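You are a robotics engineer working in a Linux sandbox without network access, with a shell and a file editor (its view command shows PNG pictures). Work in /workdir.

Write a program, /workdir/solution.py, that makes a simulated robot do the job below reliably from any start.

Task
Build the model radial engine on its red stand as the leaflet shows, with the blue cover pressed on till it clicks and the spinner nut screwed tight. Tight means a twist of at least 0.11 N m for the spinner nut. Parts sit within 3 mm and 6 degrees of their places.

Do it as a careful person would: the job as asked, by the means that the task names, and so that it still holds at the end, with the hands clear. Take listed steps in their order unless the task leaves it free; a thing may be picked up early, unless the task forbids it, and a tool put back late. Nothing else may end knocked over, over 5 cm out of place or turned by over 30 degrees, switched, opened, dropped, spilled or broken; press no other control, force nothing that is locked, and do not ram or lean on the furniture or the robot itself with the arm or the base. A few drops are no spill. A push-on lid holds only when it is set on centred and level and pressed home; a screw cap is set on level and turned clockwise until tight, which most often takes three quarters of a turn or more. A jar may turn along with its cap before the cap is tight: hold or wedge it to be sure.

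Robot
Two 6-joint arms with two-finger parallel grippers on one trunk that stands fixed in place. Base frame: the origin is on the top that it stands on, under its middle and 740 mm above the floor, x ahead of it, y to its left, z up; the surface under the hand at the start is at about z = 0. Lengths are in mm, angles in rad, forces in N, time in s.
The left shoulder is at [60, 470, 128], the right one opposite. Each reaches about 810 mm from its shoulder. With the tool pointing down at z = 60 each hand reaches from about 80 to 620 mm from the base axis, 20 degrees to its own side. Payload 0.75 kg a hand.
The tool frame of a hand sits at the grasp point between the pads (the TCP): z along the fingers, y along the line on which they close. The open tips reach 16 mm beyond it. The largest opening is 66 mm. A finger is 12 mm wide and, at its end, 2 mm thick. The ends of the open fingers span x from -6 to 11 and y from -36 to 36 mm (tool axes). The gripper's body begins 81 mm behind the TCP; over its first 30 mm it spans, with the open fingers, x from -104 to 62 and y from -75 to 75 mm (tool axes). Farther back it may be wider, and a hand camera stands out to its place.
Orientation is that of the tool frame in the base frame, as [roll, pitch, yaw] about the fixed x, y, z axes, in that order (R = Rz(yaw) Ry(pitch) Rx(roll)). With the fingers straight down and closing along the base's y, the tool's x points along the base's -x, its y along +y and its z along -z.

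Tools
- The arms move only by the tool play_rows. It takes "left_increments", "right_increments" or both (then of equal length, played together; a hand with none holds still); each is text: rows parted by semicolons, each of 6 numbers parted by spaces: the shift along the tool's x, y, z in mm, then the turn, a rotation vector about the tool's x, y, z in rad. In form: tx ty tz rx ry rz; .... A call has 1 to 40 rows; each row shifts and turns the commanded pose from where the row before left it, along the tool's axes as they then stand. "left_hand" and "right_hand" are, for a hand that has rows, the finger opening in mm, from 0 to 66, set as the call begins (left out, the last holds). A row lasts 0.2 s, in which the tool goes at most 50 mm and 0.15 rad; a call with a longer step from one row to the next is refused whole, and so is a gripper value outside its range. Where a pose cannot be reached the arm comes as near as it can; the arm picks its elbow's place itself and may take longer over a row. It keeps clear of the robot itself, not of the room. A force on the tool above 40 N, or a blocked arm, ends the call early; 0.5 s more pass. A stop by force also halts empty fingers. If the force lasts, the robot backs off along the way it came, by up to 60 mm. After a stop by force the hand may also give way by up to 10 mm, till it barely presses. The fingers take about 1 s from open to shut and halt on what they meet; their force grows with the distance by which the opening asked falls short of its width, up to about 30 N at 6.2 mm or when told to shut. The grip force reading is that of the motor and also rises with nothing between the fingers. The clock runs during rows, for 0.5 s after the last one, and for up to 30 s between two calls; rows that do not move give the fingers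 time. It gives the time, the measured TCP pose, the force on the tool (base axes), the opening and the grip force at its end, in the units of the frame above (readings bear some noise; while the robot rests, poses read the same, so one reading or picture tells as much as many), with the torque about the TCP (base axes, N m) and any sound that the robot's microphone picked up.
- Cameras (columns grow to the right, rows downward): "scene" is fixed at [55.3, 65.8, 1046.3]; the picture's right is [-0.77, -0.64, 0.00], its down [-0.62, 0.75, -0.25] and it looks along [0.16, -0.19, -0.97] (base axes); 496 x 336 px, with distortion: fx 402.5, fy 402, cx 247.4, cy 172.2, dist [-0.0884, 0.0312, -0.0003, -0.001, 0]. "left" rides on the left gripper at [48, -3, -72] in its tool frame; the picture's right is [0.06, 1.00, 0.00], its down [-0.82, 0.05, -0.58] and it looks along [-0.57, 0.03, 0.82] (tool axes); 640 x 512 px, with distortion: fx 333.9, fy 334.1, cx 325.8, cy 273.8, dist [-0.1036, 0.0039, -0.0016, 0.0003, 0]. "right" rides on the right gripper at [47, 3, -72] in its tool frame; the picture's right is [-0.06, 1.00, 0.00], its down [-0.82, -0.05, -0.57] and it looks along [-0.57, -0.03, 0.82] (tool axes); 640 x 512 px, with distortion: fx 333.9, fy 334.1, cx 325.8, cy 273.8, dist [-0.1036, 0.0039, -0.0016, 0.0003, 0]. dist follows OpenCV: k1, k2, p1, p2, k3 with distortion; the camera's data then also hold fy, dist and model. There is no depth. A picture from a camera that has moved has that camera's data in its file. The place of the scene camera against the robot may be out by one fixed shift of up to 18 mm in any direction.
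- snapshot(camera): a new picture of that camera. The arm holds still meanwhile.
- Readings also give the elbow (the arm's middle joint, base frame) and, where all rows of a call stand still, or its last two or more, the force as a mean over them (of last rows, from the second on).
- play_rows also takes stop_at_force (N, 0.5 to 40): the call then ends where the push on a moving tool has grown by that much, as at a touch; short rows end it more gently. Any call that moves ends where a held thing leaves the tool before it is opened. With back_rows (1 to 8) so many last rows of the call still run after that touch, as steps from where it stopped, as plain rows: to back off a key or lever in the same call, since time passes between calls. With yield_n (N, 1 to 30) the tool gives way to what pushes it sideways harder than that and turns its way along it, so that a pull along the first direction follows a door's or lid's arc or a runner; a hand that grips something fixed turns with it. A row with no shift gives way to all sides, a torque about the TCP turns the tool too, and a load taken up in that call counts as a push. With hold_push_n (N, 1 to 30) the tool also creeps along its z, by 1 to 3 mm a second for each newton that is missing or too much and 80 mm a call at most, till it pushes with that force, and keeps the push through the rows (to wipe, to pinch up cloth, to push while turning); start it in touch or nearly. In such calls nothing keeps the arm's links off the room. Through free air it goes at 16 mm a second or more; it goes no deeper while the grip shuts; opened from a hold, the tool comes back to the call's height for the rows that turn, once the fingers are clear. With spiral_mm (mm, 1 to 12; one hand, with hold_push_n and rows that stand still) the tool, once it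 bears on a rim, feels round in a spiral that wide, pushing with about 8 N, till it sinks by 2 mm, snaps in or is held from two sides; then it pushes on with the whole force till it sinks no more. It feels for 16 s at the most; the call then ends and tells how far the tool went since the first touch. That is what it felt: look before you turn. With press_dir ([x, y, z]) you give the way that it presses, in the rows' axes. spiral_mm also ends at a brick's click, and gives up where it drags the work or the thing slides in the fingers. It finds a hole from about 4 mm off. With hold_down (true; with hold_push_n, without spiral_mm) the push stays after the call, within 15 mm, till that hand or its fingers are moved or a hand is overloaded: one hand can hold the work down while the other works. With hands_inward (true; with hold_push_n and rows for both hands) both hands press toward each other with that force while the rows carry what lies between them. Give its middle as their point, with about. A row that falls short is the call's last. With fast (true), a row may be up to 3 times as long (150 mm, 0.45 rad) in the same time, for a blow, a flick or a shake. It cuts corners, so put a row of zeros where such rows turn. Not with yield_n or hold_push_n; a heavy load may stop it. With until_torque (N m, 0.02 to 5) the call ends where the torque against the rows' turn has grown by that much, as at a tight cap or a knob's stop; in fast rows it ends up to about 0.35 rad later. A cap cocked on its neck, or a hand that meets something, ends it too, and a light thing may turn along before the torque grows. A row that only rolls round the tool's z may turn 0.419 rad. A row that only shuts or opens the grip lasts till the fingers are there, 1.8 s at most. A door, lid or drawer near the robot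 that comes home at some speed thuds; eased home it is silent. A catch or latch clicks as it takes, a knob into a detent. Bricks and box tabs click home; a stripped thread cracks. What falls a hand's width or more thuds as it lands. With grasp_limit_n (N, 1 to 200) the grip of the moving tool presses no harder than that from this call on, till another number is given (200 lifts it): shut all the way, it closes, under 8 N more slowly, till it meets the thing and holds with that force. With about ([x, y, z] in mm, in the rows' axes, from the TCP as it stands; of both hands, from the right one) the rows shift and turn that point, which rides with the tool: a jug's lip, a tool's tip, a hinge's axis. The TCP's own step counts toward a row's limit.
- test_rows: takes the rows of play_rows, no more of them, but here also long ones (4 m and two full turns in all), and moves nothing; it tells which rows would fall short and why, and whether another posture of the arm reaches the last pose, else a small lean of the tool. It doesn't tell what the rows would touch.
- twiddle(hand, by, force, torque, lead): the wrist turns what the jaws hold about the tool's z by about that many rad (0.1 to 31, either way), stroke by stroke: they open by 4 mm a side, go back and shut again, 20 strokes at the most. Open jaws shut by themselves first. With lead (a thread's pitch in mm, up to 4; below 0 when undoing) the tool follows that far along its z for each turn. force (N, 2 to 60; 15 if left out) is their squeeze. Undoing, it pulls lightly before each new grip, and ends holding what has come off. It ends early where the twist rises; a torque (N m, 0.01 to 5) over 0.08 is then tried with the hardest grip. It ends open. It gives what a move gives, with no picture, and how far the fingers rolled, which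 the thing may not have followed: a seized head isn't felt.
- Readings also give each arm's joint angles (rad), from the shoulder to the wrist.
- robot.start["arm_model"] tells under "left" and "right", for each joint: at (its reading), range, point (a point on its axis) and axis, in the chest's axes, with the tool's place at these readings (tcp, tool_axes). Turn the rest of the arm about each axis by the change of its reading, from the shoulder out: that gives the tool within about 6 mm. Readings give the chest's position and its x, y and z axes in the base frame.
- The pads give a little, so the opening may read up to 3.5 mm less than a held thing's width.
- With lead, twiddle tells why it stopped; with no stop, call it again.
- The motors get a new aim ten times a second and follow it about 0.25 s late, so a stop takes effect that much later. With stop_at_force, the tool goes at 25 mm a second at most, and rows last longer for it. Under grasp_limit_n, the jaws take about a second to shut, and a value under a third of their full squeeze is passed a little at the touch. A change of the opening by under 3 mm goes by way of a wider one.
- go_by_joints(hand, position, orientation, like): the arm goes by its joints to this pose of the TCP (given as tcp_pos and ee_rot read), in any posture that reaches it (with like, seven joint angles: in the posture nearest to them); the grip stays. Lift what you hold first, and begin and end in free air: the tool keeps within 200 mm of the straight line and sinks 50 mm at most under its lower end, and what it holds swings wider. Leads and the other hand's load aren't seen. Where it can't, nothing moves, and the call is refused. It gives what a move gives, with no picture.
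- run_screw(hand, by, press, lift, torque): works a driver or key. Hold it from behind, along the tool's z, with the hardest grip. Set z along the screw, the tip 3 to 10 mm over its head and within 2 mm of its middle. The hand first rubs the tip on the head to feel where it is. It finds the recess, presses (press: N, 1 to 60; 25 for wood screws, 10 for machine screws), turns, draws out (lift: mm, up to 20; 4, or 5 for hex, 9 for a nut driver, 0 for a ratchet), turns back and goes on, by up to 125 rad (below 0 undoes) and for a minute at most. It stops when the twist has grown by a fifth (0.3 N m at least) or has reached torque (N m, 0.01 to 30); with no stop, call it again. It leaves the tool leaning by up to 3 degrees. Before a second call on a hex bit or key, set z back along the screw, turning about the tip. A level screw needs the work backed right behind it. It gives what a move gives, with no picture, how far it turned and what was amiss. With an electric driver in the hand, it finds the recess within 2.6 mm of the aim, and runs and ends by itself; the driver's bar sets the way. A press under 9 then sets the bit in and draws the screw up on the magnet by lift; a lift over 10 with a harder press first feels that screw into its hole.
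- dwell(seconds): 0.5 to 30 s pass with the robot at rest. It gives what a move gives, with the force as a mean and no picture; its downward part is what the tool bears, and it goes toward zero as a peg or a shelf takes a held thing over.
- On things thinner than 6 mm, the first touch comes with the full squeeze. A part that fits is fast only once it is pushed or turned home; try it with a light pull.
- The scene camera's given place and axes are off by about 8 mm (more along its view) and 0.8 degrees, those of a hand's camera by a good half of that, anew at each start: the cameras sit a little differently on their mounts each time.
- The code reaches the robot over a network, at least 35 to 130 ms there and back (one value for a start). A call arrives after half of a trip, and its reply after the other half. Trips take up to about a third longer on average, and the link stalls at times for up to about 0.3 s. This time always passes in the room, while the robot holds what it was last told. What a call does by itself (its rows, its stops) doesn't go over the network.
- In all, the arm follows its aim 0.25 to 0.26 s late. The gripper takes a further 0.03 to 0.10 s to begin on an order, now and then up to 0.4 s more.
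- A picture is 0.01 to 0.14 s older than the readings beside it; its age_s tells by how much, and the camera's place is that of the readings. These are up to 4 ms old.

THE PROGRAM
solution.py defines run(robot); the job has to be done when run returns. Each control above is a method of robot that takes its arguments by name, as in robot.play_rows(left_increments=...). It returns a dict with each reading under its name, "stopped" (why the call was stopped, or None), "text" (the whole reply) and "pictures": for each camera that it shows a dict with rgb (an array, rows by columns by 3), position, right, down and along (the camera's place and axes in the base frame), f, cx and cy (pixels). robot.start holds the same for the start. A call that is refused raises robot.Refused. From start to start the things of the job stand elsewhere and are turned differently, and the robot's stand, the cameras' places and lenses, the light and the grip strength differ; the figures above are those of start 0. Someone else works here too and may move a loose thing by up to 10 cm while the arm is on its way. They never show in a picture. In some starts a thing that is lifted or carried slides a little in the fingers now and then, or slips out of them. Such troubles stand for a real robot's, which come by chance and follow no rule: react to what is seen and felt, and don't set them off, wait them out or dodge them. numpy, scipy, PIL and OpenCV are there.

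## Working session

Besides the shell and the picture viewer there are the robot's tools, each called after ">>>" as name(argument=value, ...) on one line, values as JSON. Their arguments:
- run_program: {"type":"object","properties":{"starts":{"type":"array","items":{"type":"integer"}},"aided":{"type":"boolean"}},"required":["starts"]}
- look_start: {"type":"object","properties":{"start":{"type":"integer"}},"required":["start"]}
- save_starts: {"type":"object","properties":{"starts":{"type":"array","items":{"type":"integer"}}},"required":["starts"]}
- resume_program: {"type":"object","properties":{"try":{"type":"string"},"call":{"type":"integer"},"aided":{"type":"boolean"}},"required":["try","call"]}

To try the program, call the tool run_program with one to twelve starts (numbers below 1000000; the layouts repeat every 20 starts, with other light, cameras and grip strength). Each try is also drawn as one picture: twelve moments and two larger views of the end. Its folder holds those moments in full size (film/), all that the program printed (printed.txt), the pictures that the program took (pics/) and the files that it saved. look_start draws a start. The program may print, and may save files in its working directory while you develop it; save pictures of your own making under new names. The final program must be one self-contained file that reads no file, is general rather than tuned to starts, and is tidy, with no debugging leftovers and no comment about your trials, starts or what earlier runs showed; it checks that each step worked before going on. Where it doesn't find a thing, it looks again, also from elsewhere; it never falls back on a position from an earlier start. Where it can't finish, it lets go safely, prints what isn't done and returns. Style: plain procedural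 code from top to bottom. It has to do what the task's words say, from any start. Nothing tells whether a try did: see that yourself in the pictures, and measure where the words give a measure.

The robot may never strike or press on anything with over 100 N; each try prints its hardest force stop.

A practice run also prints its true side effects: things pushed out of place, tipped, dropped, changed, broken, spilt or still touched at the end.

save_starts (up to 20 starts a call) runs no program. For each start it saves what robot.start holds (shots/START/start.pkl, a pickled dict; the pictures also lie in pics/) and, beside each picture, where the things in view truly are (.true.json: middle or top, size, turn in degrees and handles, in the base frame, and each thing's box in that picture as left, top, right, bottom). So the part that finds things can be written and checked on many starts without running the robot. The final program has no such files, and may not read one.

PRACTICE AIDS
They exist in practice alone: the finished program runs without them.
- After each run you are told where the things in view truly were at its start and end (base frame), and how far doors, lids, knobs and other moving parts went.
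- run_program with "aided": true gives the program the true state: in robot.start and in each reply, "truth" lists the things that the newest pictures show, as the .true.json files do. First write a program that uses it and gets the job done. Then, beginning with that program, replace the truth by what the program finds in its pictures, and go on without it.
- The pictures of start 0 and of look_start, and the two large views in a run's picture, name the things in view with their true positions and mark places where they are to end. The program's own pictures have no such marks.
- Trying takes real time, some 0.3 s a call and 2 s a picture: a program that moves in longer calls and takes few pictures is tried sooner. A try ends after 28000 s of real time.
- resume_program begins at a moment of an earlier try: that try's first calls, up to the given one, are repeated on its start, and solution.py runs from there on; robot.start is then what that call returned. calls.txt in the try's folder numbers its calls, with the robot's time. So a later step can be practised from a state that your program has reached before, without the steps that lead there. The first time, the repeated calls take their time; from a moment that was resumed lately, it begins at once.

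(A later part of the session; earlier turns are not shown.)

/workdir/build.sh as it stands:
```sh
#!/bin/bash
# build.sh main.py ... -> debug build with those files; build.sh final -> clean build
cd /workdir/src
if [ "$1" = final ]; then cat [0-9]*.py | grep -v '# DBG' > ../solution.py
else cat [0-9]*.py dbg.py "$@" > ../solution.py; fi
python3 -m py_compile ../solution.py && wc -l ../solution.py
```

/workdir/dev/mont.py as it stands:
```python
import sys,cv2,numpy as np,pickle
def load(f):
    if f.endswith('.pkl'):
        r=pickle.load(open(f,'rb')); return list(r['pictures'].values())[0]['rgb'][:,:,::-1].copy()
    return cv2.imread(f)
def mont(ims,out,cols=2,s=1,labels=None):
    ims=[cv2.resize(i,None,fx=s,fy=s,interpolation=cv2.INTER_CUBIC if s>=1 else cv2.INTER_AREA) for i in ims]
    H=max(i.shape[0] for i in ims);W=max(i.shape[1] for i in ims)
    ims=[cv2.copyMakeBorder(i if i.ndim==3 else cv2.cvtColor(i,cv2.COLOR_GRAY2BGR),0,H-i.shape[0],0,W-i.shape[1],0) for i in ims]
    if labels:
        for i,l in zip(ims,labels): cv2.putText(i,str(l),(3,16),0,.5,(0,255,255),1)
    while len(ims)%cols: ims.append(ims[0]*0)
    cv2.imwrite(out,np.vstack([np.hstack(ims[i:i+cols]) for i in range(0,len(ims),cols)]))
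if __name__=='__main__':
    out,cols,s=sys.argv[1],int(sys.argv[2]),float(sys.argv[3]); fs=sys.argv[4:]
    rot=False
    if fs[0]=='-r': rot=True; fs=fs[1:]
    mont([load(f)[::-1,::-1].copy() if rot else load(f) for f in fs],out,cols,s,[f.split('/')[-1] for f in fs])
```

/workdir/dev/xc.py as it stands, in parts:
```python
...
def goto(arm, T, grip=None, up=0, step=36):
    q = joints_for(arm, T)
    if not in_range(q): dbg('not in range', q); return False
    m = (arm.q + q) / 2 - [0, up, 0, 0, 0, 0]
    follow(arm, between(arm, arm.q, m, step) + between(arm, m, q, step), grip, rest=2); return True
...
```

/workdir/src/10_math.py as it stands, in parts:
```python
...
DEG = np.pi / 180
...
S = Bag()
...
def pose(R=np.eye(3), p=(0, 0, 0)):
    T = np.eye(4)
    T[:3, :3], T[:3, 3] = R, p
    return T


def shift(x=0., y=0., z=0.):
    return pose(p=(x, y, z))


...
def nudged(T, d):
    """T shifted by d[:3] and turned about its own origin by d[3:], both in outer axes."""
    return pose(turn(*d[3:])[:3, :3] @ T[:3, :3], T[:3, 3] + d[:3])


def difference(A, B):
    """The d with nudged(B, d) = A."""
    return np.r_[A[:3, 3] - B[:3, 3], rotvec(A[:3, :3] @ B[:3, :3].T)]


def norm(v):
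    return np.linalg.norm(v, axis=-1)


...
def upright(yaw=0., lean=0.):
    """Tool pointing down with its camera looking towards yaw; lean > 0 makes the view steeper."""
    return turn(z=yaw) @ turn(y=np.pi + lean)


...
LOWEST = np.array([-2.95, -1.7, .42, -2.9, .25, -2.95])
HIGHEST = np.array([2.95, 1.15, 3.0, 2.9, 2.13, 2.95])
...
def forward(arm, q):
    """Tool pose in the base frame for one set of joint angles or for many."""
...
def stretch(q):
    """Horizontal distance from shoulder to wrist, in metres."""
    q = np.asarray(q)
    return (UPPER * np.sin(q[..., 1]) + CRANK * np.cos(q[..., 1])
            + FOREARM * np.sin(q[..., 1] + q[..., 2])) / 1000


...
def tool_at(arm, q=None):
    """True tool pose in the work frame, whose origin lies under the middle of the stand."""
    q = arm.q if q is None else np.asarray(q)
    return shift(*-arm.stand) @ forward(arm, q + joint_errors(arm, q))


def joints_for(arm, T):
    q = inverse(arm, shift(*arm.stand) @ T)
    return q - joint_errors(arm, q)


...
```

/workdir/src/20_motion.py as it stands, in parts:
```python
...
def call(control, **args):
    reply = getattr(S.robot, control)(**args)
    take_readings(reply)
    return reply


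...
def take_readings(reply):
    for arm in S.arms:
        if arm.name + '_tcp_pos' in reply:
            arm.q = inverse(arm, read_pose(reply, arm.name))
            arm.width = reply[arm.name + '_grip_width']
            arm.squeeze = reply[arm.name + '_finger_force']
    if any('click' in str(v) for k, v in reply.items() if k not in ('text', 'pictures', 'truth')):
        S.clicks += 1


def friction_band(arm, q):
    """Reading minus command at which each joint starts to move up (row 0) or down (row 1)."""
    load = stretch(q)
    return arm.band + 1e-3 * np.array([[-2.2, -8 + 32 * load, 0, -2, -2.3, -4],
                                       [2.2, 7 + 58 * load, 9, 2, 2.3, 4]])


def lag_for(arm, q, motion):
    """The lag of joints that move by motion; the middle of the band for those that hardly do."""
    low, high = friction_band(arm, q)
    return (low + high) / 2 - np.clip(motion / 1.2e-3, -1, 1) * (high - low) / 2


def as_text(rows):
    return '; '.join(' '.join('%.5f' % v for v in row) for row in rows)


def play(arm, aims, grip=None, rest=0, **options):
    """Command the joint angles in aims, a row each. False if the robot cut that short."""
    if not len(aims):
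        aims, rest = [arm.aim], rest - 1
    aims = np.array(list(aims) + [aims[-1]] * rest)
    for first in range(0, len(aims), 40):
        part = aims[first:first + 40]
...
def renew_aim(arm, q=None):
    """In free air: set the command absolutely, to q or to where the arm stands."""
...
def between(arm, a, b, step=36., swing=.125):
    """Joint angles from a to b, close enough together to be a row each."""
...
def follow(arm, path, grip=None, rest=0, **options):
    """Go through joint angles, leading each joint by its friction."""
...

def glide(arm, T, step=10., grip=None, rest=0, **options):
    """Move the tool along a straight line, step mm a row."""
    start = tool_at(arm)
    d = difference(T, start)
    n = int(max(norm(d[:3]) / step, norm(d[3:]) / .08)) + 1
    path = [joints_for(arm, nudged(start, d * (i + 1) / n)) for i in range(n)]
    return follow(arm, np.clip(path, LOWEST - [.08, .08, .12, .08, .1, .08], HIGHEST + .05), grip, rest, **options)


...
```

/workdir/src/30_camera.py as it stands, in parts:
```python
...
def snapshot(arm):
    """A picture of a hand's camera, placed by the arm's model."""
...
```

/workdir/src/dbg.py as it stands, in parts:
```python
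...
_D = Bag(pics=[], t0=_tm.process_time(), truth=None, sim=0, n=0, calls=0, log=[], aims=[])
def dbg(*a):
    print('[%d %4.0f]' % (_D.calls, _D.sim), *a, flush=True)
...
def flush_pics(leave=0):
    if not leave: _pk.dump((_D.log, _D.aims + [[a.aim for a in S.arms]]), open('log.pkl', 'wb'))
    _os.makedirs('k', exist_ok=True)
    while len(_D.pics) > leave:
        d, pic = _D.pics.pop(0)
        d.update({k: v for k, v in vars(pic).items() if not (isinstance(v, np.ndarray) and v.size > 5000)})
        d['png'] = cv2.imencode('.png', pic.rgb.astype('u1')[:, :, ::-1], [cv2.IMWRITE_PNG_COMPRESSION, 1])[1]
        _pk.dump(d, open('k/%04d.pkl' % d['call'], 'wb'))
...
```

>>> resume_program(try="007_start16", call=372, aided=true)

```text
start 16: the program ran to its end; ended at 628 s after 53 calls; force stops 0; side effects: none; picture: runs/008_start16/film.png
truly, at the start (base frame, mm): exhaust ring middle [401.0, -246.0, 23.0], turned -90.0 degrees; finned cylinder middle [386.0, 264.0, 14.0], turned -34.0 degrees; finned cylinder middle [405.0, 126.0, 27.0], turned -145.0 degrees; finned cylinder middle [242.0, 194.0, 25.0], turned -2.0 degrees; finned cylinder middle [155.0, 127.0, 12.0], turned 33.0 degrees; finned cylinder middle [240.0, 259.0, 14.0], turned 27.0 degrees; finned cylinder middle [472.0, 258.0, 14.0], turned -20.0 degrees; finned cylinder middle [159.0, 7.0, 14.0], turned 107.0 degrees; ignition ring middle [289.0, -282.0, 23.0], turned -90.0 degrees; gear housing middle [155.0, -206.0, 9.0], turned 68.0 degrees; wooden propeller middle [231.0, -2.0, 24.0], turned -90.0 degrees; hub spacer middle [223.0, -178.0, 22.0], turned -90.0 degrees; blue cover middle [293.0, -186.0, 28.0], turned -90.0 degrees; spinner nut middle [223.0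, -234.0, 30.0], turned -90.0 degrees; crankcase middle [373.0, -50.0, 73.0], turned -90.0 degrees; engine project board middle [335.0, -50.0, 13.0], turned -90.0 degrees
truly, at the end (base frame, mm): exhaust ring middle [373.0, -51.0, 38.0], turned -101.0 degrees; finned cylinder middle [386.0, 264.0, 14.0], turned -34.0 degrees; finned cylinder middle [425.0, 32.0, 38.0], turned 64.0 degrees; finned cylinder middle [361.0, 1.0, 59.0], turned 103.0 degrees; finned cylinder middle [155.0, 127.0, 12.0], turned 33.0 degrees; finned cylinder middle [240.0, 259.0, 14.0], turned 27.0 degrees; finned cylinder middle [472.0, 258.0, 14.0], turned -20.0 degrees; finned cylinder middle [159.0, 7.0, 14.0], turned 107.0 degrees; ignition ring middle [373.0, -51.0, 78.0], turned -89.0 degrees; gear housing middle [372.0, -51.0, 96.0], turned 79.0 degrees; wooden propeller middle [373.0, -51.0, 113.0], turned -90.0 degrees; hub spacer middle [372.0, -51.0, 123.0], turned -83.0 degrees; blue cover middle [373.0, -51.0, 77.0], turned -89.0 degrees; spinner nut middle [373.0, -51.0, 143.0], turned -20.0 degrees; crankcase middle [373.0, -51.0, 73.0], turned -90.0 degrees; engine project board middle [335.0, -50.0, 13.0], turned -90.0 degrees
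 0.32 -8.43  8.26] [('wood', [373.0, -51.0, 113.0], -90.0, 1), ('hub ', [372.0, -50.0, 123.0], -83.0, 1), ('spin', [373.0, -51.0, 143.0], -122.0, 0), ('cran', [373.0, -51.0, 73.0], -90.0, 0)]
[38  600] q6 -0.87 [ -0.83   0.49 141.33] w 25.1 T [-0.43, 0.07, 0.09] lag [  1.05  14.07  11.62   0.57 -12.68  -0.3 ] [('wood', [373.0, -51.0, 113.0], -90.0, 1), ('hub ', [372.0, -50.0, 123.0], -83.0, 1), ('spin', [373.0, -51.0, 143.0], -174.0, 0), ('cran', [373.0, -51.0, 73.0], -90.0, 0)]
[39  603] q6 0.03 [ -0.63   0.29 141.24] w 25.1 T [-0.2, -0.19, 0.1] lag [  0.55  13.82  12.38   0.46 -13.27   2.49] [('wood', [373.0, -51.0, 113.0], -90.0, 1), ('hub ', [372.0, -51.0, 123.0], -83.0, 1), ('spin', [373.0, -51.0, 143.0], 134.0, 0), ('cran', [373.0, -51.0, 73.0], -90.0, 0)]
[40  605] q6 0.93 [ -0.62   0.09 141.16] w 25.1 T [-0.33, -0.07, 0.08] lag [  0.8   14.31  11.79  -0.83 -11.87   2.96] [('wood', [373.0, -51.0, 113.0], -90.0, 1), ('hub ', [372.0, -51.0, 123.0], -83.0, 1), ('spin', [373.0, -51.0, 143.0], 82.0, 0), ('cran', [373.0, -51.0, 73.0], -90.0, 0)]
[41  607] q6 1.83 [ -0.72  -0.01 140.96] w 25.1 T [-0.32, 0.32, 0.11] lag [  0.97  14.11  12.79  -1.18 -12.21   7.85] [('wood', [373.0, -51.0, 113.0], -90.0, 1), ('hub ', [372.0, -51.0, 123.0], -83.0, 1), ('spin', [373.0, -51.0, 143.0], 30.0, 0), ('cran', [373.0, -51.0, 73.0], -90.0, 0)]
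[42  609] q6 2.71 [ -0.72  -0.21 140.86] w 25.1 T [-0.37, -0.01, 0.1] lag [  0.78  14.72  12.04  -1.3  -10.61   2.15] [('wood', [373.0, -51.0, 113.0], -90.0, 1), ('hub ', [372.0, -51.0, 123.0], -83.0, 1), ('spin', [373.0, -51.0, 143.0], -20.0, 0), ('cran', [373.0, -51.0, 73.0], -90.0, 0)]
[46  621] q6 -2.67 [ -2.41  -0.04 138.81] w 35.9 T [-0.22, 0.14, -0.03] lag [ 1.61 20.89 14.37  3.17 -5.87 17.77] [('wood', [373.0, -51.0, 113.0], -90.0, 1), ('hub ', [372.0, -51.0, 123.0], -83.0, 1), ('spin', [373.0, -51.0, 143.0], -20.0, 0), ('cran', [373.0, -51.0, 73.0], -90.0, 0)]
[50  625] q6 -2.67 [ -2.02  -0.54 138.73] w 24.6 T [-0.05, 0.02, -0.07] lag [-0.38 14.3   9.84  3.22 -7.22 18.13] [('wood', [373.0, -51.0, 113.0], -90.0, 1), ('hub ', [372.0, -51.0, 123.0], -83.0, 1), ('spin', [373.0, -51.0, 143.0], -20.0, 0), ('cran', [373.0, -51.0, 73.0], -90.0, 0)]
[53  628] q6 -2.68 [ -2.31  -0.64 138.33] w 35.6 T [0.02, -0.05, -0.02] lag [-0.08 13.5  12.55  3.32 -8.78 12.3 ] [('wood', [373.0, -51.0, 113.0], -90.0, 1), ('hub ', [372.0, -51.0, 123.0], -83.0, 1), ('spin', [373.0, -51.0, 143.0], -20.0, 0), ('cran', [373.0, -51.0, 73.0], -90.0, 0)]
```

```bash
cd /workdir; cat runs/008_start16/printed.txt | sed "s/\.0,/,/g; s/('wood'.*('spin', //; s/('cran'.*\],//; s/  */ /g" | cut -c1-190; ./py kk.py 008 4 .6
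```

```text
[1 521] q6 0.96 [ -2.15 0.84 149.97] w 24.8 T [-0.47, 0.08, 0.07] lag [ 4.69 8.69 7.82 2.93 -4.63 -0.02] [[373, -50, 145.0], -80, 0), -90, 0)]
[2 523] q6 1.85 [ -1.68 1.85 149.74] w 24.8 T [-0.32, 0.25, 0.07] lag [ 4.4 10.12 6.14 4.83 -8.31 -7.81] [[373, -51, 145.0], -131, 0), -90, 0)]
[3 525] q6 2.71 [ -0.29 2.18 149.4 ] w 24.8 T [0.32, -0.19, 0.07] lag [ 4.11 11.61 4.73 1. -12.29 -3.25] [[373, -51, 145.0], 180, 0), -90, 0)]
[7 537] q6 -2.69 [ -1.88 2.26 147.69] w 35.9 T [-0.32, 0.12, 0.0] lag [ 2.16 20.06 14.98 0.97 -6.02 2.1 ] [[373, -51, 145.0], 180, 0), -90, 0)]
[11 542] q6 -1.79 [ 0.35 0.07 147.2 ] w 25.1 T [0.13, -0.11, 0.06] lag [ 0.26 14.02 11.81 0.97 -6.98 -4.11] [[373, -51, 145.0], 133, 0), -90, 0)]
[12 544] q6 -0.89 [ -0.33 -0.65 146.8 ] w 25.1 T [0.26, -0.03, 0.08] lag [ 0.59 12.57 15.61 0.68 -5.94 -0.28] [[373, -51, 145.0], 82, 0), -90, 0)]
[13 547] q6 0.01 [ -1.12 -0.14 146.82] w 25.1 T [0.34, -0.11, 0.04] lag [ 2.76 13.55 13.86 -0.26 -3.77 1.09] [[373, -51, 145.0], 31, 0), -90, 0)]
[14 549] q6 0.91 [ -1.43 0.47 146.91] w 25.1 T [-0.24, 0.24, 0.1] lag [ 3.72 14.72 11.54 0.3 -2.88 3.09] [[373, -51, 145.0], -20, 0), -90, 0)]
[15 551] q6 1.81 [ -1.15 1.07 146.58] w 24.8 T [0.09, 0.13, 0.05] lag [ 3.41 14.73 12.62 1.78 -7.2 -0.22] [[373, -51, 144.0], -70, 0), -90, 0)]
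[16 553] q6 2.71 [ -0.26 1.08 146.5 ] w 24.8 T [0.07, 0.05, 0.02] lag [ 2.46 14.98 12.49 0.72 -9.78 -1.43] [[373, -51, 144.0], -121, 0), -90, 0)]
[20 565] q6 -2.68 [ -1.75 1.68 144.89] w 35.9 T [-0.09, -0.04, -0.01] lag [ 2.82 23.44 8.69 0.41 -1.99 12.76] [[373, -51, 144.0], -122, 0), -90, 0)]
[24 571] q6 -1.78 [ -0.94 0.37 144.83] w 25.1 T [-0.29, 0.28, 0.15] lag [ 0.67 16.18 7.42 1.85 -6.7 2.38] [[373, -51, 144.0], -173, 0), -90, 0)]
[25 573] q6 -0.87 [ -0.83 0.58 144.77] w 25.1 T [0.25, -0.03, 0.08] lag [ 1.64 15.93 8.07 -0.45 -8.54 9.04] [[373, -51, 144.0], 135, 0), -90, 0)]
[26 575] q6 0.02 [ -0.64 0.47 144.45] w 25.1 T [-0.29, 0.17, 0.07] lag [ 0.75 15.08 10.62 0.79 -11.31 1.65] [[373, -51, 144.0], 84, 0), -90, 0)]
[27 577] q6 0.92 [ -0.63 0.17 144.26] w 25.1 T [-0.3, 0.19, 0.11] lag [ 0.81 15.84 9.89 -0.3 -9.35 4.92] [[373, -51, 144.0], 33, 0), -90, 0)]
[28 579] q6 1.82 [ -0.73 0.07 144.07] w 25.1 T [-0.27, 0.33, 0.1] lag [ 0.92 15.21 11.64 -0.52 -10.45 7.33] [[373, -51, 144.0], -19, 0), -90, 0)]
[29 581] q6 2.71 [ -0.83 0.07 143.96] w 25.1 T [-0.39, 0.02, 0.05] lag [ 0.94 15.92 10.75 -0.18 -9.19 4.8 ] [[373, -51, 143.0], -70, 0), -90, 0)]
[33 593] q6 -2.67 [ -1.44 0.47 141.95] w 36.2 T [-0.24, 0.13, -0.05] lag [ 1.09 20.52 15.04 0.79 -10.55 13.28] [[373, -51, 143.0], -70, 0), -90, 0)]
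[37 598] q6 -1.77 [ -1.12 0.29 141.53] w 25.1 T [0.02, 0.07, 0.08] lag [ 1.35 15.08 9.18 0.32 -8.43 8.26] [[373, -51, 143.0], -122, 0), -90, 0)]
[38 600] q6 -0.87 [ -0.83 0.49 141.33] w 25.1 T [-0.43, 0.07, 0.09] lag [ 1.05 14.07 11.62 0.57 -12.68 -0.3 ] [[373, -51, 143.0], -174, 0), -90, 0)]
[39 603] q6 0.03 [ -0.63 0.29 141.24] w 25.1 T [-0.2, -0.19, 0.1] lag [ 0.55 13.82 12.38 0.46 -13.27 2.49] [[373, -51, 143.0], 134, 0), -90, 0)]
[40 605] q6 0.93 [ -0.62 0.09 141.16] w 25.1 T [-0.33, -0.07, 0.08] lag [ 0.8 14.31 11.79 -0.83 -11.87 2.96] [[373, -51, 143.0], 82, 0), -90, 0)]
[41 607] q6 1.83 [ -0.72 -0.01 140.96] w 25.1 T [-0.32, 0.32, 0.11] lag [ 0.97 14.11 12.79 -1.18 -12.21 7.85] [[373, -51, 143.0], 30, 0), -90, 0)]
[42 609] q6 2.71 [ -0.72 -0.21 140.86] w 25.1 T [-0.37, -0.01, 0.1] lag [ 0.78 14.72 12.04 -1.3 -10.61 2.15] [[373, -51, 143.0], -20, 0), -90, 0)]
[46 621] q6 -2.67 [ -2.41 -0.04 138.81] w 35.9 T [-0.22, 0.14, -0.03] lag [ 1.61 20.89 14.37 3.17 -5.87 17.77] [[373, -51, 143.0], -20, 0), -90, 0)]
[50 625] q6 -2.67 [ -2.02 -0.54 138.73] w 24.6 T [-0.05, 0.02, -0.07] lag [-0.38 14.3 9.84 3.22 -7.22 18.13] [[373, -51, 143.0], -20, 0), -90, 0)]
[53 628] q6 -2.68 [ -2.31 -0.64 138.33] w 35.6 T [0.02, -0.05, -0.02] lag [-0.08 13.5 12.55 3.32 -8.78 12.3 ] [[373, -51, 143.0], -20, 0), -90, 0)]
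```

View /workdir/v/a.png

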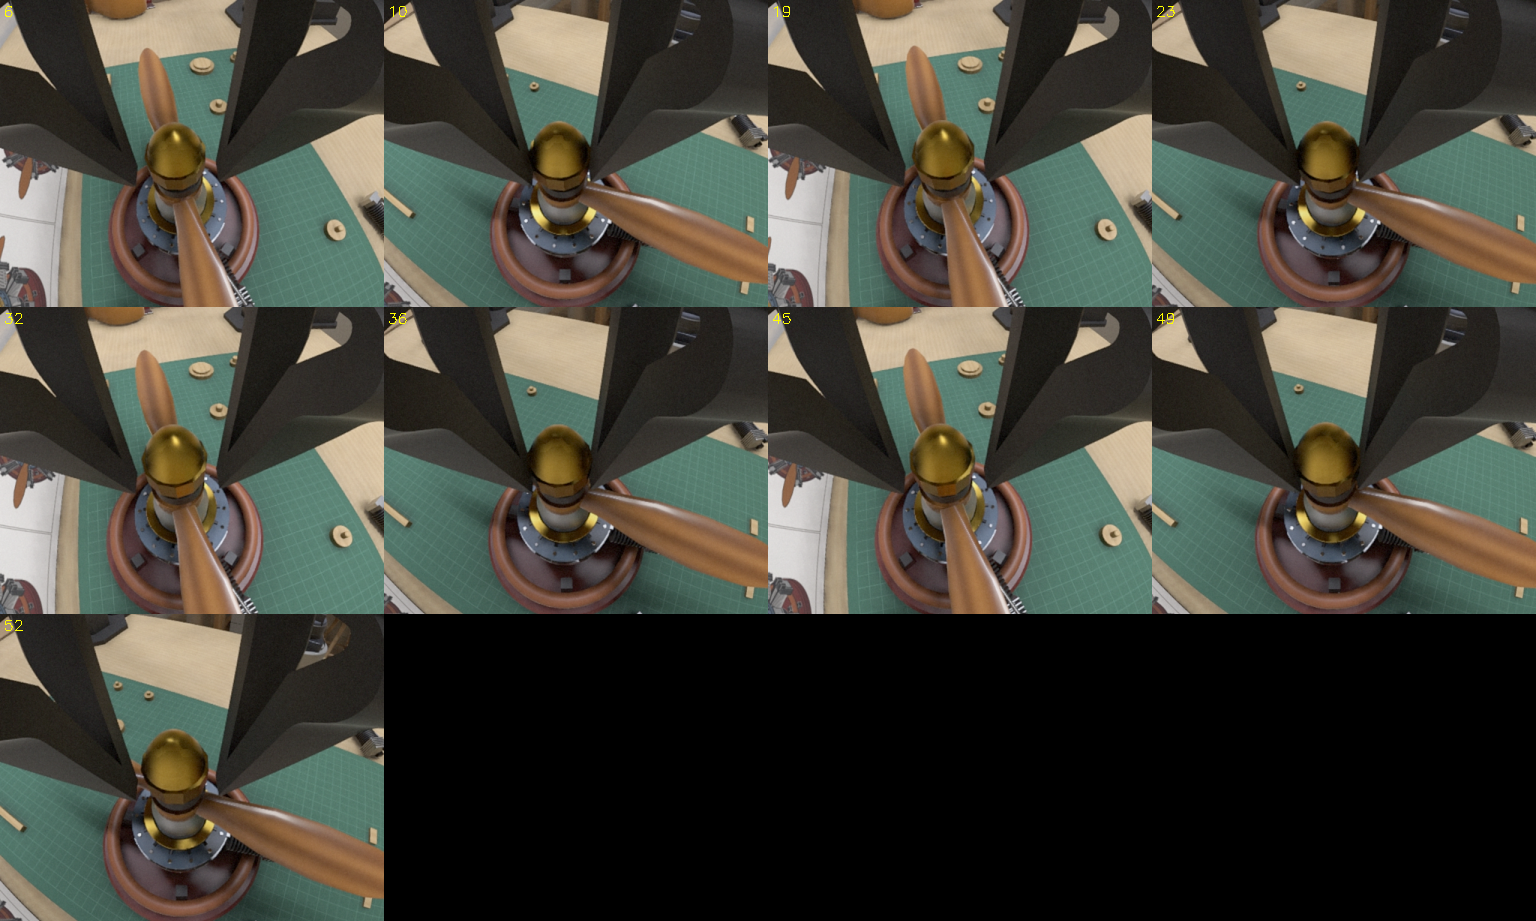

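```bash
cd /workdir; cat > /tmp/g.py <<'EOF'
from kk import *
log,aims=pickle.load(open('/workdir/runs/007_start16/log.pkl','rb'))
arm=Bag(shoulder=np.array([60,-470,128.]))
def jac(q):
    T=forward(arm,q); return np.array([difference(forward(arm,q+1e-5*e),T) for e in np.eye(6)]).T*1e5
rows=[l for l in log if l[2]=='right' and l[4]=='dyn' and l[3]=='dwell']
X=np.array([l[5]-aims[l[0]][1] for l in rows])*1e3
F=np.array([l[6] for l in rows]); Y=np.array([jac(l[5]).T@np.r_[l[6][:3],l[6][3:]*1e3]/1e3 for l in rows])
A=np.c_[X,np.ones(len(X))]
for nm,Z in(('tau',Y),('F',F)):
    c=np.linalg.lstsq(A,Z,rcond=None)[0]; print(nm); print(c[:6].T*1e3); print(c[6],np.std(A@c-Z,0))
J=jac(rows[0][5])[:3]/1e3
Y=F[:,:3]@J
c=np.linalg.lstsq(A,Y,rcond=None)[0]; print('JtF only'); print(c[:6].T*1e3); print(c[6],np.std(A@c-Y,0))
import matplotlib
EOF
./py /tmp/g.py
```

```text
tau
[[ 88.4   -6.61   8.92  13.32   1.1  -21.48]
 [ 14.49  77.2  166.73   5.86  78.37   5.55]
 [ 96.44 -23.64 321.54  32.36 222.35  -5.  ]
 [ 48.44  -2.11  -8.06  11.84 -13.24   5.02]
 [ 60.19 -59.09 151.63  26.6  155.8  -13.55]
 [  2.8   -0.2   -0.41  -1.54  -4.99   5.72]]
[-0.11 -2.42 -2.5  -0.01 -0.55 -0.  ] [0.22 0.46 1.16 0.12 0.51 0.03]
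F
[[-336.49  136.6  -321.48  -66.2  -217.4    44.26]
 [-160.21  240.38 -611.76  -69.76 -490.04    3.12]
 [ -43.55 -200.98 -393.4     7.43  -82.37  -37.45]
 [   4.86    3.68  -10.26   -2.75  -42.13   12.73]
 [   6.58   -1.14    9.46   10.67   24.1     5.56]
 [  -2.87   -0.08    1.54    2.09    8.84   -6.37]]
[ 1.38  2.16  6.04 -0.01 -0.09  0.  ] [1.35 2.9  1.49 0.15 0.1  0.03]
JtF only
[[ 91.58  -5.93   5.75  11.2   -9.71 -15.25]
 [ 16.34  81.07 154.51  -3.28  31.03  15.01]
 [ 97.6  -20.01 307.82  24.04 174.16   4.02]
 [ 39.98  -2.62 -10.74   4.44 -11.91  -7.6 ]
 [ 61.2  -55.42 137.56  18.68 106.42  -4.98]
 [  0.     0.     0.     0.     0.     0.  ]]
[-0.11 -2.4  -2.46  0.07 -0.51  0.  ] [0.21 0.58 1.28 0.13 0.63 0.  ]Traceback (most recent call last):
  File "/tmp/g.py", line 15, in <module>
    import matplotlib
ModuleNotFoundError: No module named 'matplotlib'
```

```bash
cd /workdir; python3 - <<'EOF'
s=open('src/20_motion.py').read()
a=s.index("def friction_band"); b=s.index("def as_text")
s=s[:a]+'''def friction_band(arm, q):
    """Reading minus command at which each joint starts to move up (row 0) or down (row 1)."""
    load = stretch(q)
    return arm.band + 1e-3 * np.array([[-2.5, -11 + 30 * load, -3, -3, -3.5, -4],
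                                       [2.5, 8 + 62 * load, 17, 3, 3.5, 4]])


def lag_for(arm, q, motion):
    """The lag of joints that move by motion; the middle of the band for those that hardly do."""
    low, high = friction_band(arm, q)
    return (low + high) / 2 - np.clip(motion / 1.2e-3, -1, 1) * (high - low) / 2


def learn_friction(arm, way):
    """After a slow move in free air each joint that went up or down lags by the edge of its band."""
    band, lag = friction_band(arm, arm.q), arm.q - arm.aim
    for row, sign in enumerate((1, -1)):
        surprise = np.clip(lag - band[row], -.008, .008)
        arm.band[row] += .35 * surprise * ((way == sign) | (surprise * sign < 0))
    arm.band += np.outer([-.5, .5], np.maximum(.002 - np.diff(friction_band(arm, arm.q), axis=0)[0], 0))


'''+s[b:]
a=s.index("def glide")
s=s[:a]+'''def glide(arm, T, step=10., grip=None, rest=1, free=True):
    """Move the tool along a straight line, step mm a row."""
    start, before = tool_at(arm), arm.q
    d = difference(T, start)
    n = int(max(norm(d[:3]) / step, norm(d[3:]) / .08)) + 1
    path = [joints_for(arm, nudged(start, d * (i + 1) / n)) for i in range(n)]
    path = np.clip(path, LOWEST - [.08, .08, .12, .08, .1, .08], HIGHEST + .05)
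    done = follow(arm, path, grip, rest)
    if done and free and n > 2:
        last = path[-1] - path[-3]
        learn_friction(arm, np.sign(last) * (np.abs(last) > .005) * ((arm.q - before) * np.sign(last) > .005))
    return done


def jacobian(arm, point=(0, 0, 0)):
    """How a point of the tool shifts and turns with each joint."""
    T = tool_at(arm, arm.q + np.vstack([np.zeros(6), 1e-5 * np.eye(6)])) @ shift(*point)
    return np.array([difference(moved, T[0]) for moved in T[1:]]).T * 1e5


def inch(arm, motion, rest=2, free=True):
    """Move some joints a little, and take the pull off the others so that they stay."""
    before, way = arm.q, np.sign(motion)
    lead, lag = lag_for(arm, before, motion), arm.q - arm.aim
    lead = np.where((lag - lead) * motion < 0, np.clip(lag, lead - .006, lead + .006), lead)
    done = play(arm, between(arm, arm.aim, before + motion - lead), rest=rest)
    if done and free:
        learn_friction(arm, way * ((arm.q - before) * way > .003))
    return done


def settle(arm, T, across=.4, along=1.2, angle=1.2 * DEG, point=(0, 0, 0), tries=7):
    """Bring a point of the tool to where T puts it, by the wrist if that will do: it sticks least."""
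    scale = np.r_[1, 1, 1, 60, 60, 60]
    for attempt in range(tries + 1):
        miss = difference(T @ shift(*point), tool_at(arm) @ shift(*point))
        if norm(miss[:2]) < across and abs(miss[2]) < along and norm(miss[3:]) < angle:
            S.settles.append(attempt)  # DBG
            return True
        if attempt == tries:
            break
        J = jacobian(arm, point)
        if abs(miss[2]) < .8 * along:
            miss[2] = 0
        for joints in ([3, 4, 5], [1, 3, 4, 5], [0, 1, 3, 4, 5], [1, 2, 3, 4, 5], range(6)):
            motion = np.zeros(6)
            motion[joints] = np.linalg.lstsq((J * scale[:, None])[:, joints], miss * scale, rcond=None)[0]
            left = miss - J @ motion
            if norm(left[:2]) < .6 * across and abs(left[2]) < .6 * along and norm(left[3:]) < .8 * angle:
                break
        if not inch(arm, np.clip(motion, -.12, .12)):
            break
    dbg('unsettled', miss[:3], miss[3:] / DEG)  # DBG
    return False


def set_grip(arm, width, rest=3, **options):
    play(arm, [], width, rest, **options)
'''
s=s.replace("""    if any('click' in str(v) for k, v in reply.items() if k not in ('text', 'pictures', 'truth')):
        S.clicks += 1""","""    if any(sound in str(reply.get('heard')) for sound in ('snap', 'click')):
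        S.clicks += 1""")
s=s.replace("scale = np.r_[1, 1, 1, 60, 60, 60]","scale = np.r_[1, 1, .5, 25, 25, 25]")
open('src/20_motion.py','w').write(s)
s=open('dev/xc.py').read()
a=s.index("KP = ");open('dev/xc.py','w').write(s[:a])
EOF
cat > dev/x3.py <<'EOF'

def tt():
    return ' '.join('%s z%d y%d' % (t['name'][:4], t['centre'][2], t['yaw']) for t in _D.truth or [] if t['name'][:4] in ('spin', 'wood', 'cran', 'hub '))
def spin(arm, by, step=.4, say=True, **o):
    n = int(abs(by) / step) + 1
    reply = call('play_rows', right_increments='; '.join(['0 0 0 0 0 %.5f' % (by / n)] * n + ['0 0 0 0 0 0'] * (1 if o else 2)), **o)
    arm.aim = arm.aim + [0, 0, 0, 0, 0, by]
    if say: dbg('q6 %.3f' % arm.q[5], tool_at(arm)[:3, 3], 'w', arm.width, 'Tz', reply['right_ft_torque'][2], 'lag6 %.1f' % (arm.q[5] * 1e3 - arm.aim[5] * 1e3), tt())
    return not reply['stopped']
def run(robot):
    S.robot, S.arms, S.clicks, S.settles = robot, [], 0, []
    log, aims = _pk.load(open('/workdir/runs/007_start16/log.pkl', 'rb'))
    k = _pk.load(open('/workdir/runs/007_start16/k/0372.pkl', 'rb'))
    R = Bag(name='right', side=-1, shoulder=np.array([60., -470, 128.]), drift=np.zeros(6), band=np.zeros((2, 6)), sightings=[], grip=0, load=None)
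    R.zero, R.flex, R.stand, R.mount = np.array([1.6, -.03, .01, -4.86, -.26, -1.81]) * DEG, .015, k['stand'], k['mount']
    R.given_mount = k['mount'] @ np.eye(4); R.given_mount[:3, 3] -= [-4.01, -5.03, 6.81]
    S.arms.append(R); R.aim = aims[372][1]; R.q = k['q']
    try:
        spin(R, 2.7 - R.aim[5]); turned = 1.75; tight = False
        for stroke in range(9):
            inch(R, np.zeros(6), 1, False); set_grip(R, 36, 2); spin(R, -2.7 - R.aim[5], say=False)
            T = shift(-.5, 0, 149.7 - turned / 6.28) @ pose(tool_at(R)[:3, :3]); settle(R, T, 1, 1, tries=3)
            set_grip(R, 0, 4)
            if turned < 28: spin(R, 5.4); turned += 5.4; continue
            while R.aim[5] < 2.7 and not tight:
                tight = not spin(R, min(1.8, 2.701 - R.aim[5]), .15, until_torque=.08); turned += 1.8
            if tight: break
        R.aim[5] = R.q[5]
        spin(R, .001)
        for i in range(22): spin(R, .01 if i < 10 else .03)
        spin(R, -.03); set_grip(R, 40, 3); snapshot(R); spin(R, .001)
        glide(R, shift(z=50) @ tool_at(R)); renew_aim(R)
        rng = np.random.default_rng(1)
        for i in range(10):
            T = shift(rng.uniform(-160, -100), rng.uniform(-200, 80), rng.uniform(150, 190)) @ upright(rng.uniform(-1.5, 1.5))
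            goto(R, shift(z=25) @ T); glide(R, T, 6); d0 = difference(tool_at(R), T)[:3]
            ok = settle(R, T, .35, 1); d1 = difference(tool_at(R), T); call('dwell', seconds=1.5); d2 = difference(tool_at(R), T)[:3]
            J = jacobian(R); inch(R, np.array([0, -5 / J[2, 1], 0, 0, 0, 0]))
            dbg(d0, ok and S.settles[-1], d1[:3], round(norm(d1[3:]) / DEG, 1), d2, difference(tool_at(R), T)[:3])
        dbg(R.band * 1e3)
    finally:
        flush_pics()
EOF
./build.sh ../dev/xc.py ../dev/x3.py
```

```text
658 ../solution.py
```

>>> resume_program(try="007_start16", call=372, aided=true)

```text
start 16: the program ran to its end; ended at 860 s after 194 calls; force stops 0; side effects: none; picture: runs/009_start16/film.png
truly, at the start (base frame, mm): exhaust ring middle [401.0, -246.0, 23.0], turned -90.0 degrees; finned cylinder middle [386.0, 264.0, 14.0], turned -34.0 degrees; finned cylinder middle [405.0, 126.0, 27.0], turned -145.0 degrees; finned cylinder middle [242.0, 194.0, 25.0], turned -2.0 degrees; finned cylinder middle [155.0, 127.0, 12.0], turned 33.0 degrees; finned cylinder middle [240.0, 259.0, 14.0], turned 27.0 degrees; finned cylinder middle [472.0, 258.0, 14.0], turned -20.0 degrees; finned cylinder middle [159.0, 7.0, 14.0], turned 107.0 degrees; ignition ring middle [289.0, -282.0, 23.0], turned -90.0 degrees; gear housing middle [155.0, -206.0, 9.0], turned 68.0 degrees; wooden propeller middle [231.0, -2.0, 24.0], turned -90.0 degrees; hub spacer middle [223.0, -178.0, 22.0], turned -90.0 degrees; blue cover middle [293.0, -186.0, 28.0], turned -90.0 degrees; spinner nut middle [223.0, -234.0, 30.0], turned -90.0 degrees; crankcase middle [373.0, -50.0, 73.0], turned -90.0 degrees; engine project board middle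 [335.0, -50.0, 13.0], turned -90.0 degrees
truly, at the end (base frame, mm): exhaust ring middle [403.0, -37.0, 38.0], turned -122.0 degrees; finned cylinder middle [386.0, 264.0, 14.0], turned -34.0 degrees; finned cylinder middle [436.0, 46.0, 39.0], turned 61.0 degrees; finned cylinder middle [409.0, 16.0, 59.0], turned 82.0 degrees; finned cylinder middle [155.0, 127.0, 12.0], turned 33.0 degrees; finned cylinder middle [240.0, 259.0, 14.0], turned 27.0 degrees; finned cylinder middle [472.0, 258.0, 14.0], turned -20.0 degrees; finned cylinder middle [159.0, 7.0, 14.0], turned 107.0 degrees; ignition ring middle [403.0, -37.0, 78.0], turned -111.0 degrees; gear housing middle [403.0, -37.0, 96.0], turned 59.0 degrees; wooden propeller middle [402.0, -37.0, 113.0], turned -112.0 degrees; blue cover middle [402.0, -37.0, 77.0], turned -110.0 degrees; spinner nut middle [402.0, -37.0, 139.0], turned -108.0 degrees; engine project board middle [335.0, -50.0, 13.0], turned -90.0 degrees; crankcase middle [402.0, -37.0, 73.0], turned -111.0 degrees; engine leaflet middle [596.0, -29.0, 133.0], turned -92.0 degrees
 y-112 hub  z123 y-103 spin z139 y-108 cran z73 y-111
[92  700] q6 2.970 [ -0.36   0.09 142.65] w 0.0 Tz 0.01 lag6 0.1 wood z113 y-112 hub  z123 y-103 spin z139 y-108 cran z73 y-111
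[93  701] q6 3.004 [ -0.84  -0.43 143.35] w 0.0 Tz 0.05 lag6 4.2 wood z113 y-112 hub  z123 y-103 spin z139 y-108 cran z73 y-111
[94  702] q6 3.035 [ -0.65  -0.12 143.55] w 0.0 Tz 0.03 lag6 5.3 wood z113 y-112 hub  z123 y-103 spin z139 y-108 cran z73 y-111
[95  703] q6 3.058 [ -0.74  -0.32 144.27] w 0.0 Tz 0.04 lag6 -1.2 wood z113 y-112 hub  z123 y-103 spin z139 y-108 cran z73 y-111
[96  705] q6 3.061 [  0.12   0.91 144.47] w 0.0 Tz 0.06 lag6 -28.6 wood z113 y-112 hub  z123 y-103 spin z139 y-108 cran z73 y-111
[97  706] q6 3.061 [  1.5   -0.45 143.95] w 0.0 Tz 0.01 lag6 -58.4 wood z113 y-112 hub  z123 y-103 spin z139 y-108 cran z73 y-111
[98  707] q6 3.061 [  2.29  -0.85 144.05] w 0.0 Tz 0.0 lag6 -88.1 wood z113 y-112 hub  z123 y-103 spin z139 y-108 cran z73 y-111
[99  708] q6 3.032 [  2.8   -1.35 143.96] w 0.0 Tz -0.03 lag6 -87.1 wood z113 y-112 hub  z123 y-103 spin z139 y-108 cran z73 y-111
[102  711] q6 3.031 [  2.48  -1.9  143.44] w 40.0 Tz -0.05 lag6 -89.5 wood z113 y-112 spin z139 y-108 cran z73 y-111
[113  730] unsettled [1.07 0.96 1.75] [ 0.88 -0.46 -0.32]
[115  734] [-0.46 -1.04  0.04] False [-1.07 -0.96 -1.75] 1.0 [-0.98 -0.86 -1.75] [-0.68 -0.77 -4.97]
[123  747] [-0.71  0.42 -1.43] 4 [0.21 0.26 0.45] 0.4 [0.3  0.36 0.75] [ 0.79  0.87 -4.26]
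[128  755] [ 0.43  0.15 -0.69] 1 [-0.13 -0.25 -0.58] 0.2 [-0.05 -0.06 -0.4 ] [ 0.92  0.76 -6.24]
[137  767] unsettled [-0.14  0.71 -0.67] [ 0.88  0.37 -0.  ]
[139  770] [-1.41 -0.07 -0.16] False [ 0.14 -0.71  0.67] 0.9 [ 0.23 -0.31  1.17] [ 0.8   0.5  -4.15]
[148  782] unsettled [-0.34 -1.03 -0.7 ] [-0.01 -0.58  0.01]
[150  786] [ 1.39 -0.24  0.93] False [0.34 1.03 0.7 ] 0.6 [0.53 1.13 1.1 ] [ 0.82  1.21 -3.95]
[158  800] [-0.51  0.3   1.46] 4 [-0.13 -0.15 -0.71] 0.8 [ 0.16  0.15 -0.42] [ 0.55  0.97 -5.33]
[164  812] [ 1.4 -0.4 -1.8] 2 [ 0.27  0.16 -0.02] 0.4 [0.67 0.27 1.3 ] [ 1.05  0.78 -2.72]
[175  827] [1.96 1.59 0.32] 7 [ 0.26  0.15 -0.78] 1.0 [ 0.35  0.46 -0.57] [ 0.52  1.86 -3.78]
[184  842] unsettled [-0.62  0.03 -0.15] [-0.46 -0.3  -0.02]
[186  845] [ 0.35 -0.29 -1.03] False [ 0.62 -0.03  0.15] 0.5 [ 0.43 -0.75  1.12] [ 1.    0.26 -3.5 ]
[194  860] [ 0.05 -0.91  0.21] 4 [-0.07 -0.3   0.41] 0.1 [-0.07  0.01  0.81] [ 0.41  0.41 -3.31]
[194  860] [[-2.5   2.08  0.38 -1.54 -0.58  3.51]
 [ 2.42  7.33  5.4  -0.33 -4.1  -0.51]]
```

```bash
cd /workdir; head -42 runs/009_start16/printed.txt | sed "s/  */ /g" | cut -c1-190; ls runs/009_start16 runs/009_start16/k
```

```text
[1 522] q6 2.694 [ -0.1 1.97 149.49] w 24.8 Tz 0.07 lag6 -5.6 wood z113 y-89 hub z123 y-82 spin z145 y-180 cran z73 y-90
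[8 536] q6 2.700 [ -0.62 0.5 148.52] w 25.1 Tz 0.12 lag6 -10.7 wood z113 y-89 hub z123 y-82 spin z144 y-126 cran z73 y-90
[14 545] unsettled [2.15 1.22 2.13] [ 0.07 0.36 -0.1 ]
[16 551] q6 2.699 [ -5.27 -4.21 148.57] w 25.1 Tz 0.08 lag6 -5.2 wood z114 y-98 hub z124 y-91 spin z144 y-79 cran z73 y-98
[24 566] q6 2.705 [ -1.57 1.06 147.7 ] w 24.0 Tz 0.04 lag6 -6.9 wood z114 y-107 hub z124 y-100 spin z144 y-28 cran z74 y-107
[30 578] q6 2.699 [ -0.09 -1.18 145.69] w 25.1 Tz 0.1 lag6 -5.1 wood z113 y-107 hub z123 y-100 spin z142 y41 cran z73 y-107
[36 590] q6 2.696 [ -0.09 -1.48 144.21] w 25.1 Tz 0.06 lag6 -3.9 wood z113 y-107 hub z123 y-100 spin z141 y101 cran z73 y-107
[43 606] q6 -0.896 [ -0.22 -4.62 145.69] w 25.1 Tz 0.08 lag6 -6.0 wood z113 y-107 hub z123 y-100 spin z141 y0 cran z73 y-107
[44 609] q6 0.906 [ -2.03 -3.01 145.87] w 24.8 Tz 0.09 lag6 -4.3 wood z113 y-107 hub z123 y-100 spin z140 y-102 cran z73 y-107
[45 613] q6 2.698 [ -0.07 -2.19 146.16] w 24.8 Tz 0.09 lag6 -3.4 wood z113 y-108 hub z123 y-100 spin z140 y156 cran z73 y-108
[51 622] unsettled [0.22 0.06 1.73] [-0.49 0.31 -0.09]
[53 629] q6 -0.903 [ 0.88 -4.67 143.32] w 24.8 Tz 0.08 lag6 -8.5 wood z113 y-107 hub z123 y-100 spin z140 y52 cran z73 y-107
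[54 632] q6 0.898 [ -0.56 -2.47 143.53] w 24.8 Tz 0.1 lag6 -7.7 wood z113 y-106 hub z123 y-98 spin z140 y-53 cran z73 y-106
[55 637] q6 2.684 [ 1.2 -1.42 144.9 ] w 20.5 Tz 0.14 lag6 -16.7 wood z113 y-123 hub z123 y-116 spin z139 y-120 cran z73 y-123
[63 652] q6 -0.904 [ 0.08 1.35 146.3 ] w 0.0 Tz 0.03 lag6 -7.4 wood z113 y-112 hub z123 y-104 spin z139 y-108 cran z73 y-111
[64 655] q6 0.898 [ -0.22 1.36 146.72] w 0.0 Tz 0.03 lag6 -5.6 wood z113 y-112 hub z123 y-104 spin z139 y-108 cran z73 y-111
[65 658] q6 2.691 [ -0.41 0.83 147.59] w 0.0 Tz 0.0 lag6 -9.8 wood z113 y-112 hub z123 y-104 spin z139 y-108 cran z73 y-111
[73 673] q6 -0.906 [ 0.15 -0.3 142.09] w 0.0 Tz 0.03 lag6 -6.2 wood z113 y-112 hub z123 y-103 spin z139 y-108 cran z73 y-111
[74 677] q6 0.893 [ -0.15 -0.21 142.57] w 0.0 Tz 0.01 lag6 -6.9 wood z113 y-112 hub z123 y-103 spin z139 y-108 cran z73 y-111
[75 680] q6 2.688 [ -0.45 -0.12 142.73] w 0.0 Tz 0.05 lag6 -11.7 wood z113 y-112 hub z123 y-103 spin z139 y-108 cran z73 y-111
[76 681] q6 2.688 [ -0.45 -0.12 142.73] w 0.0 Tz 0.02 lag6 -1.0 wood z113 y-112 hub z123 y-103 spin z139 y-108 cran z73 y-111
[77 682] q6 2.704 [ 0.12 0.7 141.83] w 0.0 Tz 0.04 lag6 4.7 wood z113 y-112 hub z123 y-103 spin z139 y-108 cran z73 y-111
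[78 684] q6 2.710 [ -0.07 0.4 141.87] w 0.0 Tz 0.04 lag6 0.6 wood z113 y-112 hub z123 y-103 spin z139 y-108 cran z73 y-111
[79 685] q6 2.727 [ -0.45 -0.11 141.96] w 0.0 Tz 0.02 lag6 7.6 wood z113 y-112 hub z123 y-103 spin z139 y-108 cran z73 y-111
[80 686] q6 2.731 [ -0.07 0.6 142.24] w 0.0 Tz 0.04 lag6 1.3 wood z113 y-112 hub z123 y-103 spin z139 y-108 cran z73 y-111
[81 687] q6 2.742 [ -0.27 0.3 142.26] w 0.0 Tz 0.02 lag6 2.5 wood z113 y-112 hub z123 y-103 spin z139 y-108 cran z73 y-111
[82 688] q6 2.752 [ -0.46 0.08 142.44] w 0.0 Tz 0.04 lag6 2.3 wood z113 y-112 hub z123 y-103 spin z139 y-108 cran z73 y-111
[83 689] q6 2.763 [ 0.02 0.81 141.86] w 0.0 Tz 0.06 lag6 3.6 wood z113 y-112 hub z123 y-103 spin z139 y-108 cran z73 y-111
[84 690] q6 2.773 [ -0.17 0.5 141.74] w 0.0 Tz 0.02 lag6 3.3 wood z113 y-112 hub z123 y-103 spin z139 y-108 cran z73 y-111
[85 692] q6 2.784 [ -0.65 -0.02 141.94] w 0.0 Tz 0.03 lag6 4.3 wood z113 y-112 hub z123 y-103 spin z139 y-108 cran z73 y-111
[86 693] q6 2.793 [ -0.37 0.39 142.03] w 0.0 Tz 0.05 lag6 4.0 wood z113 y-112 hub z123 y-103 spin z139 y-108 cran z73 y-111
[87 694] q6 2.822 [ -0.17 0.4 141.95] w 0.0 Tz 0.05 lag6 2.2 wood z113 y-112 hub z123 y-103 spin z139 y-108 cran z73 y-111
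[88 695] q6 2.854 [ -0.37 0.29 141.94] w 0.0 Tz 0.02 lag6 5.1 wood z113 y-112 hub z123 y-103 spin z139 y-108 cran z73 y-111
[89 696] q6 2.882 [ -0.65 -0.11 142.05] w 0.0 Tz 0.04 lag6 2.3 wood z113 y-112 hub z123 y-103 spin z139 y-108 cran z73 y-111
[90 698] q6 2.914 [ -0.74 -0.62 142.35] w 0.0 Tz 0.06 lag6 5.0 wood z113 y-112 hub z123 y-103 spin z139 y-108 cran z73 y-111
[91 699] q6 2.942 [ -0.27 0.6 142.56] w 0.0 Tz 0.03 lag6 2.6 wood z113 y-112 hub z123 y-103 spin z139 y-108 cran z73 y-111
[92 700] q6 2.970 [ -0.36 0.09 142.65] w 0.0 Tz 0.01 lag6 0.1 wood z113 y-112 hub z123 y-103 spin z139 y-108 cran z73 y-111
[93 701] q6 3.004 [ -0.84 -0.43 143.35] w 0.0 Tz 0.05 lag6 4.2 wood z113 y-112 hub z123 y-103 spin z139 y-108 cran z73 y-111
[94 702] q6 3.035 [ -0.65 -0.12 143.55] w 0.0 Tz 0.03 lag6 5.3 wood z113 y-112 hub z123 y-103 spin z139 y-108 cran z73 y-111
[95 703] q6 3.058 [ -0.74 -0.32 144.27] w 0.0 Tz 0.04 lag6 -1.2 wood z113 y-112 hub z123 y-103 spin z139 y-108 cran z73 y-111
[96 705] q6 3.061 [ 0.12 0.91 144.47] w 0.0 Tz 0.06 lag6 -28.6 wood z113 y-112 hub z123 y-103 spin z139 y-108 cran z73 y-111
[97 706] q6 3.061 [ 1.5 -0.45 143.95] w 0.0 Tz 0.01 lag6 -58.4 wood z113 y-112 hub z123 y-103 spin z139 y-108 cran z73 y-111
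runs/009_start16:
calls.txt
film
film.png
k
log.pkl
pics
printed.txt
solution.py

runs/009_start16/k:
0101.pkl
```

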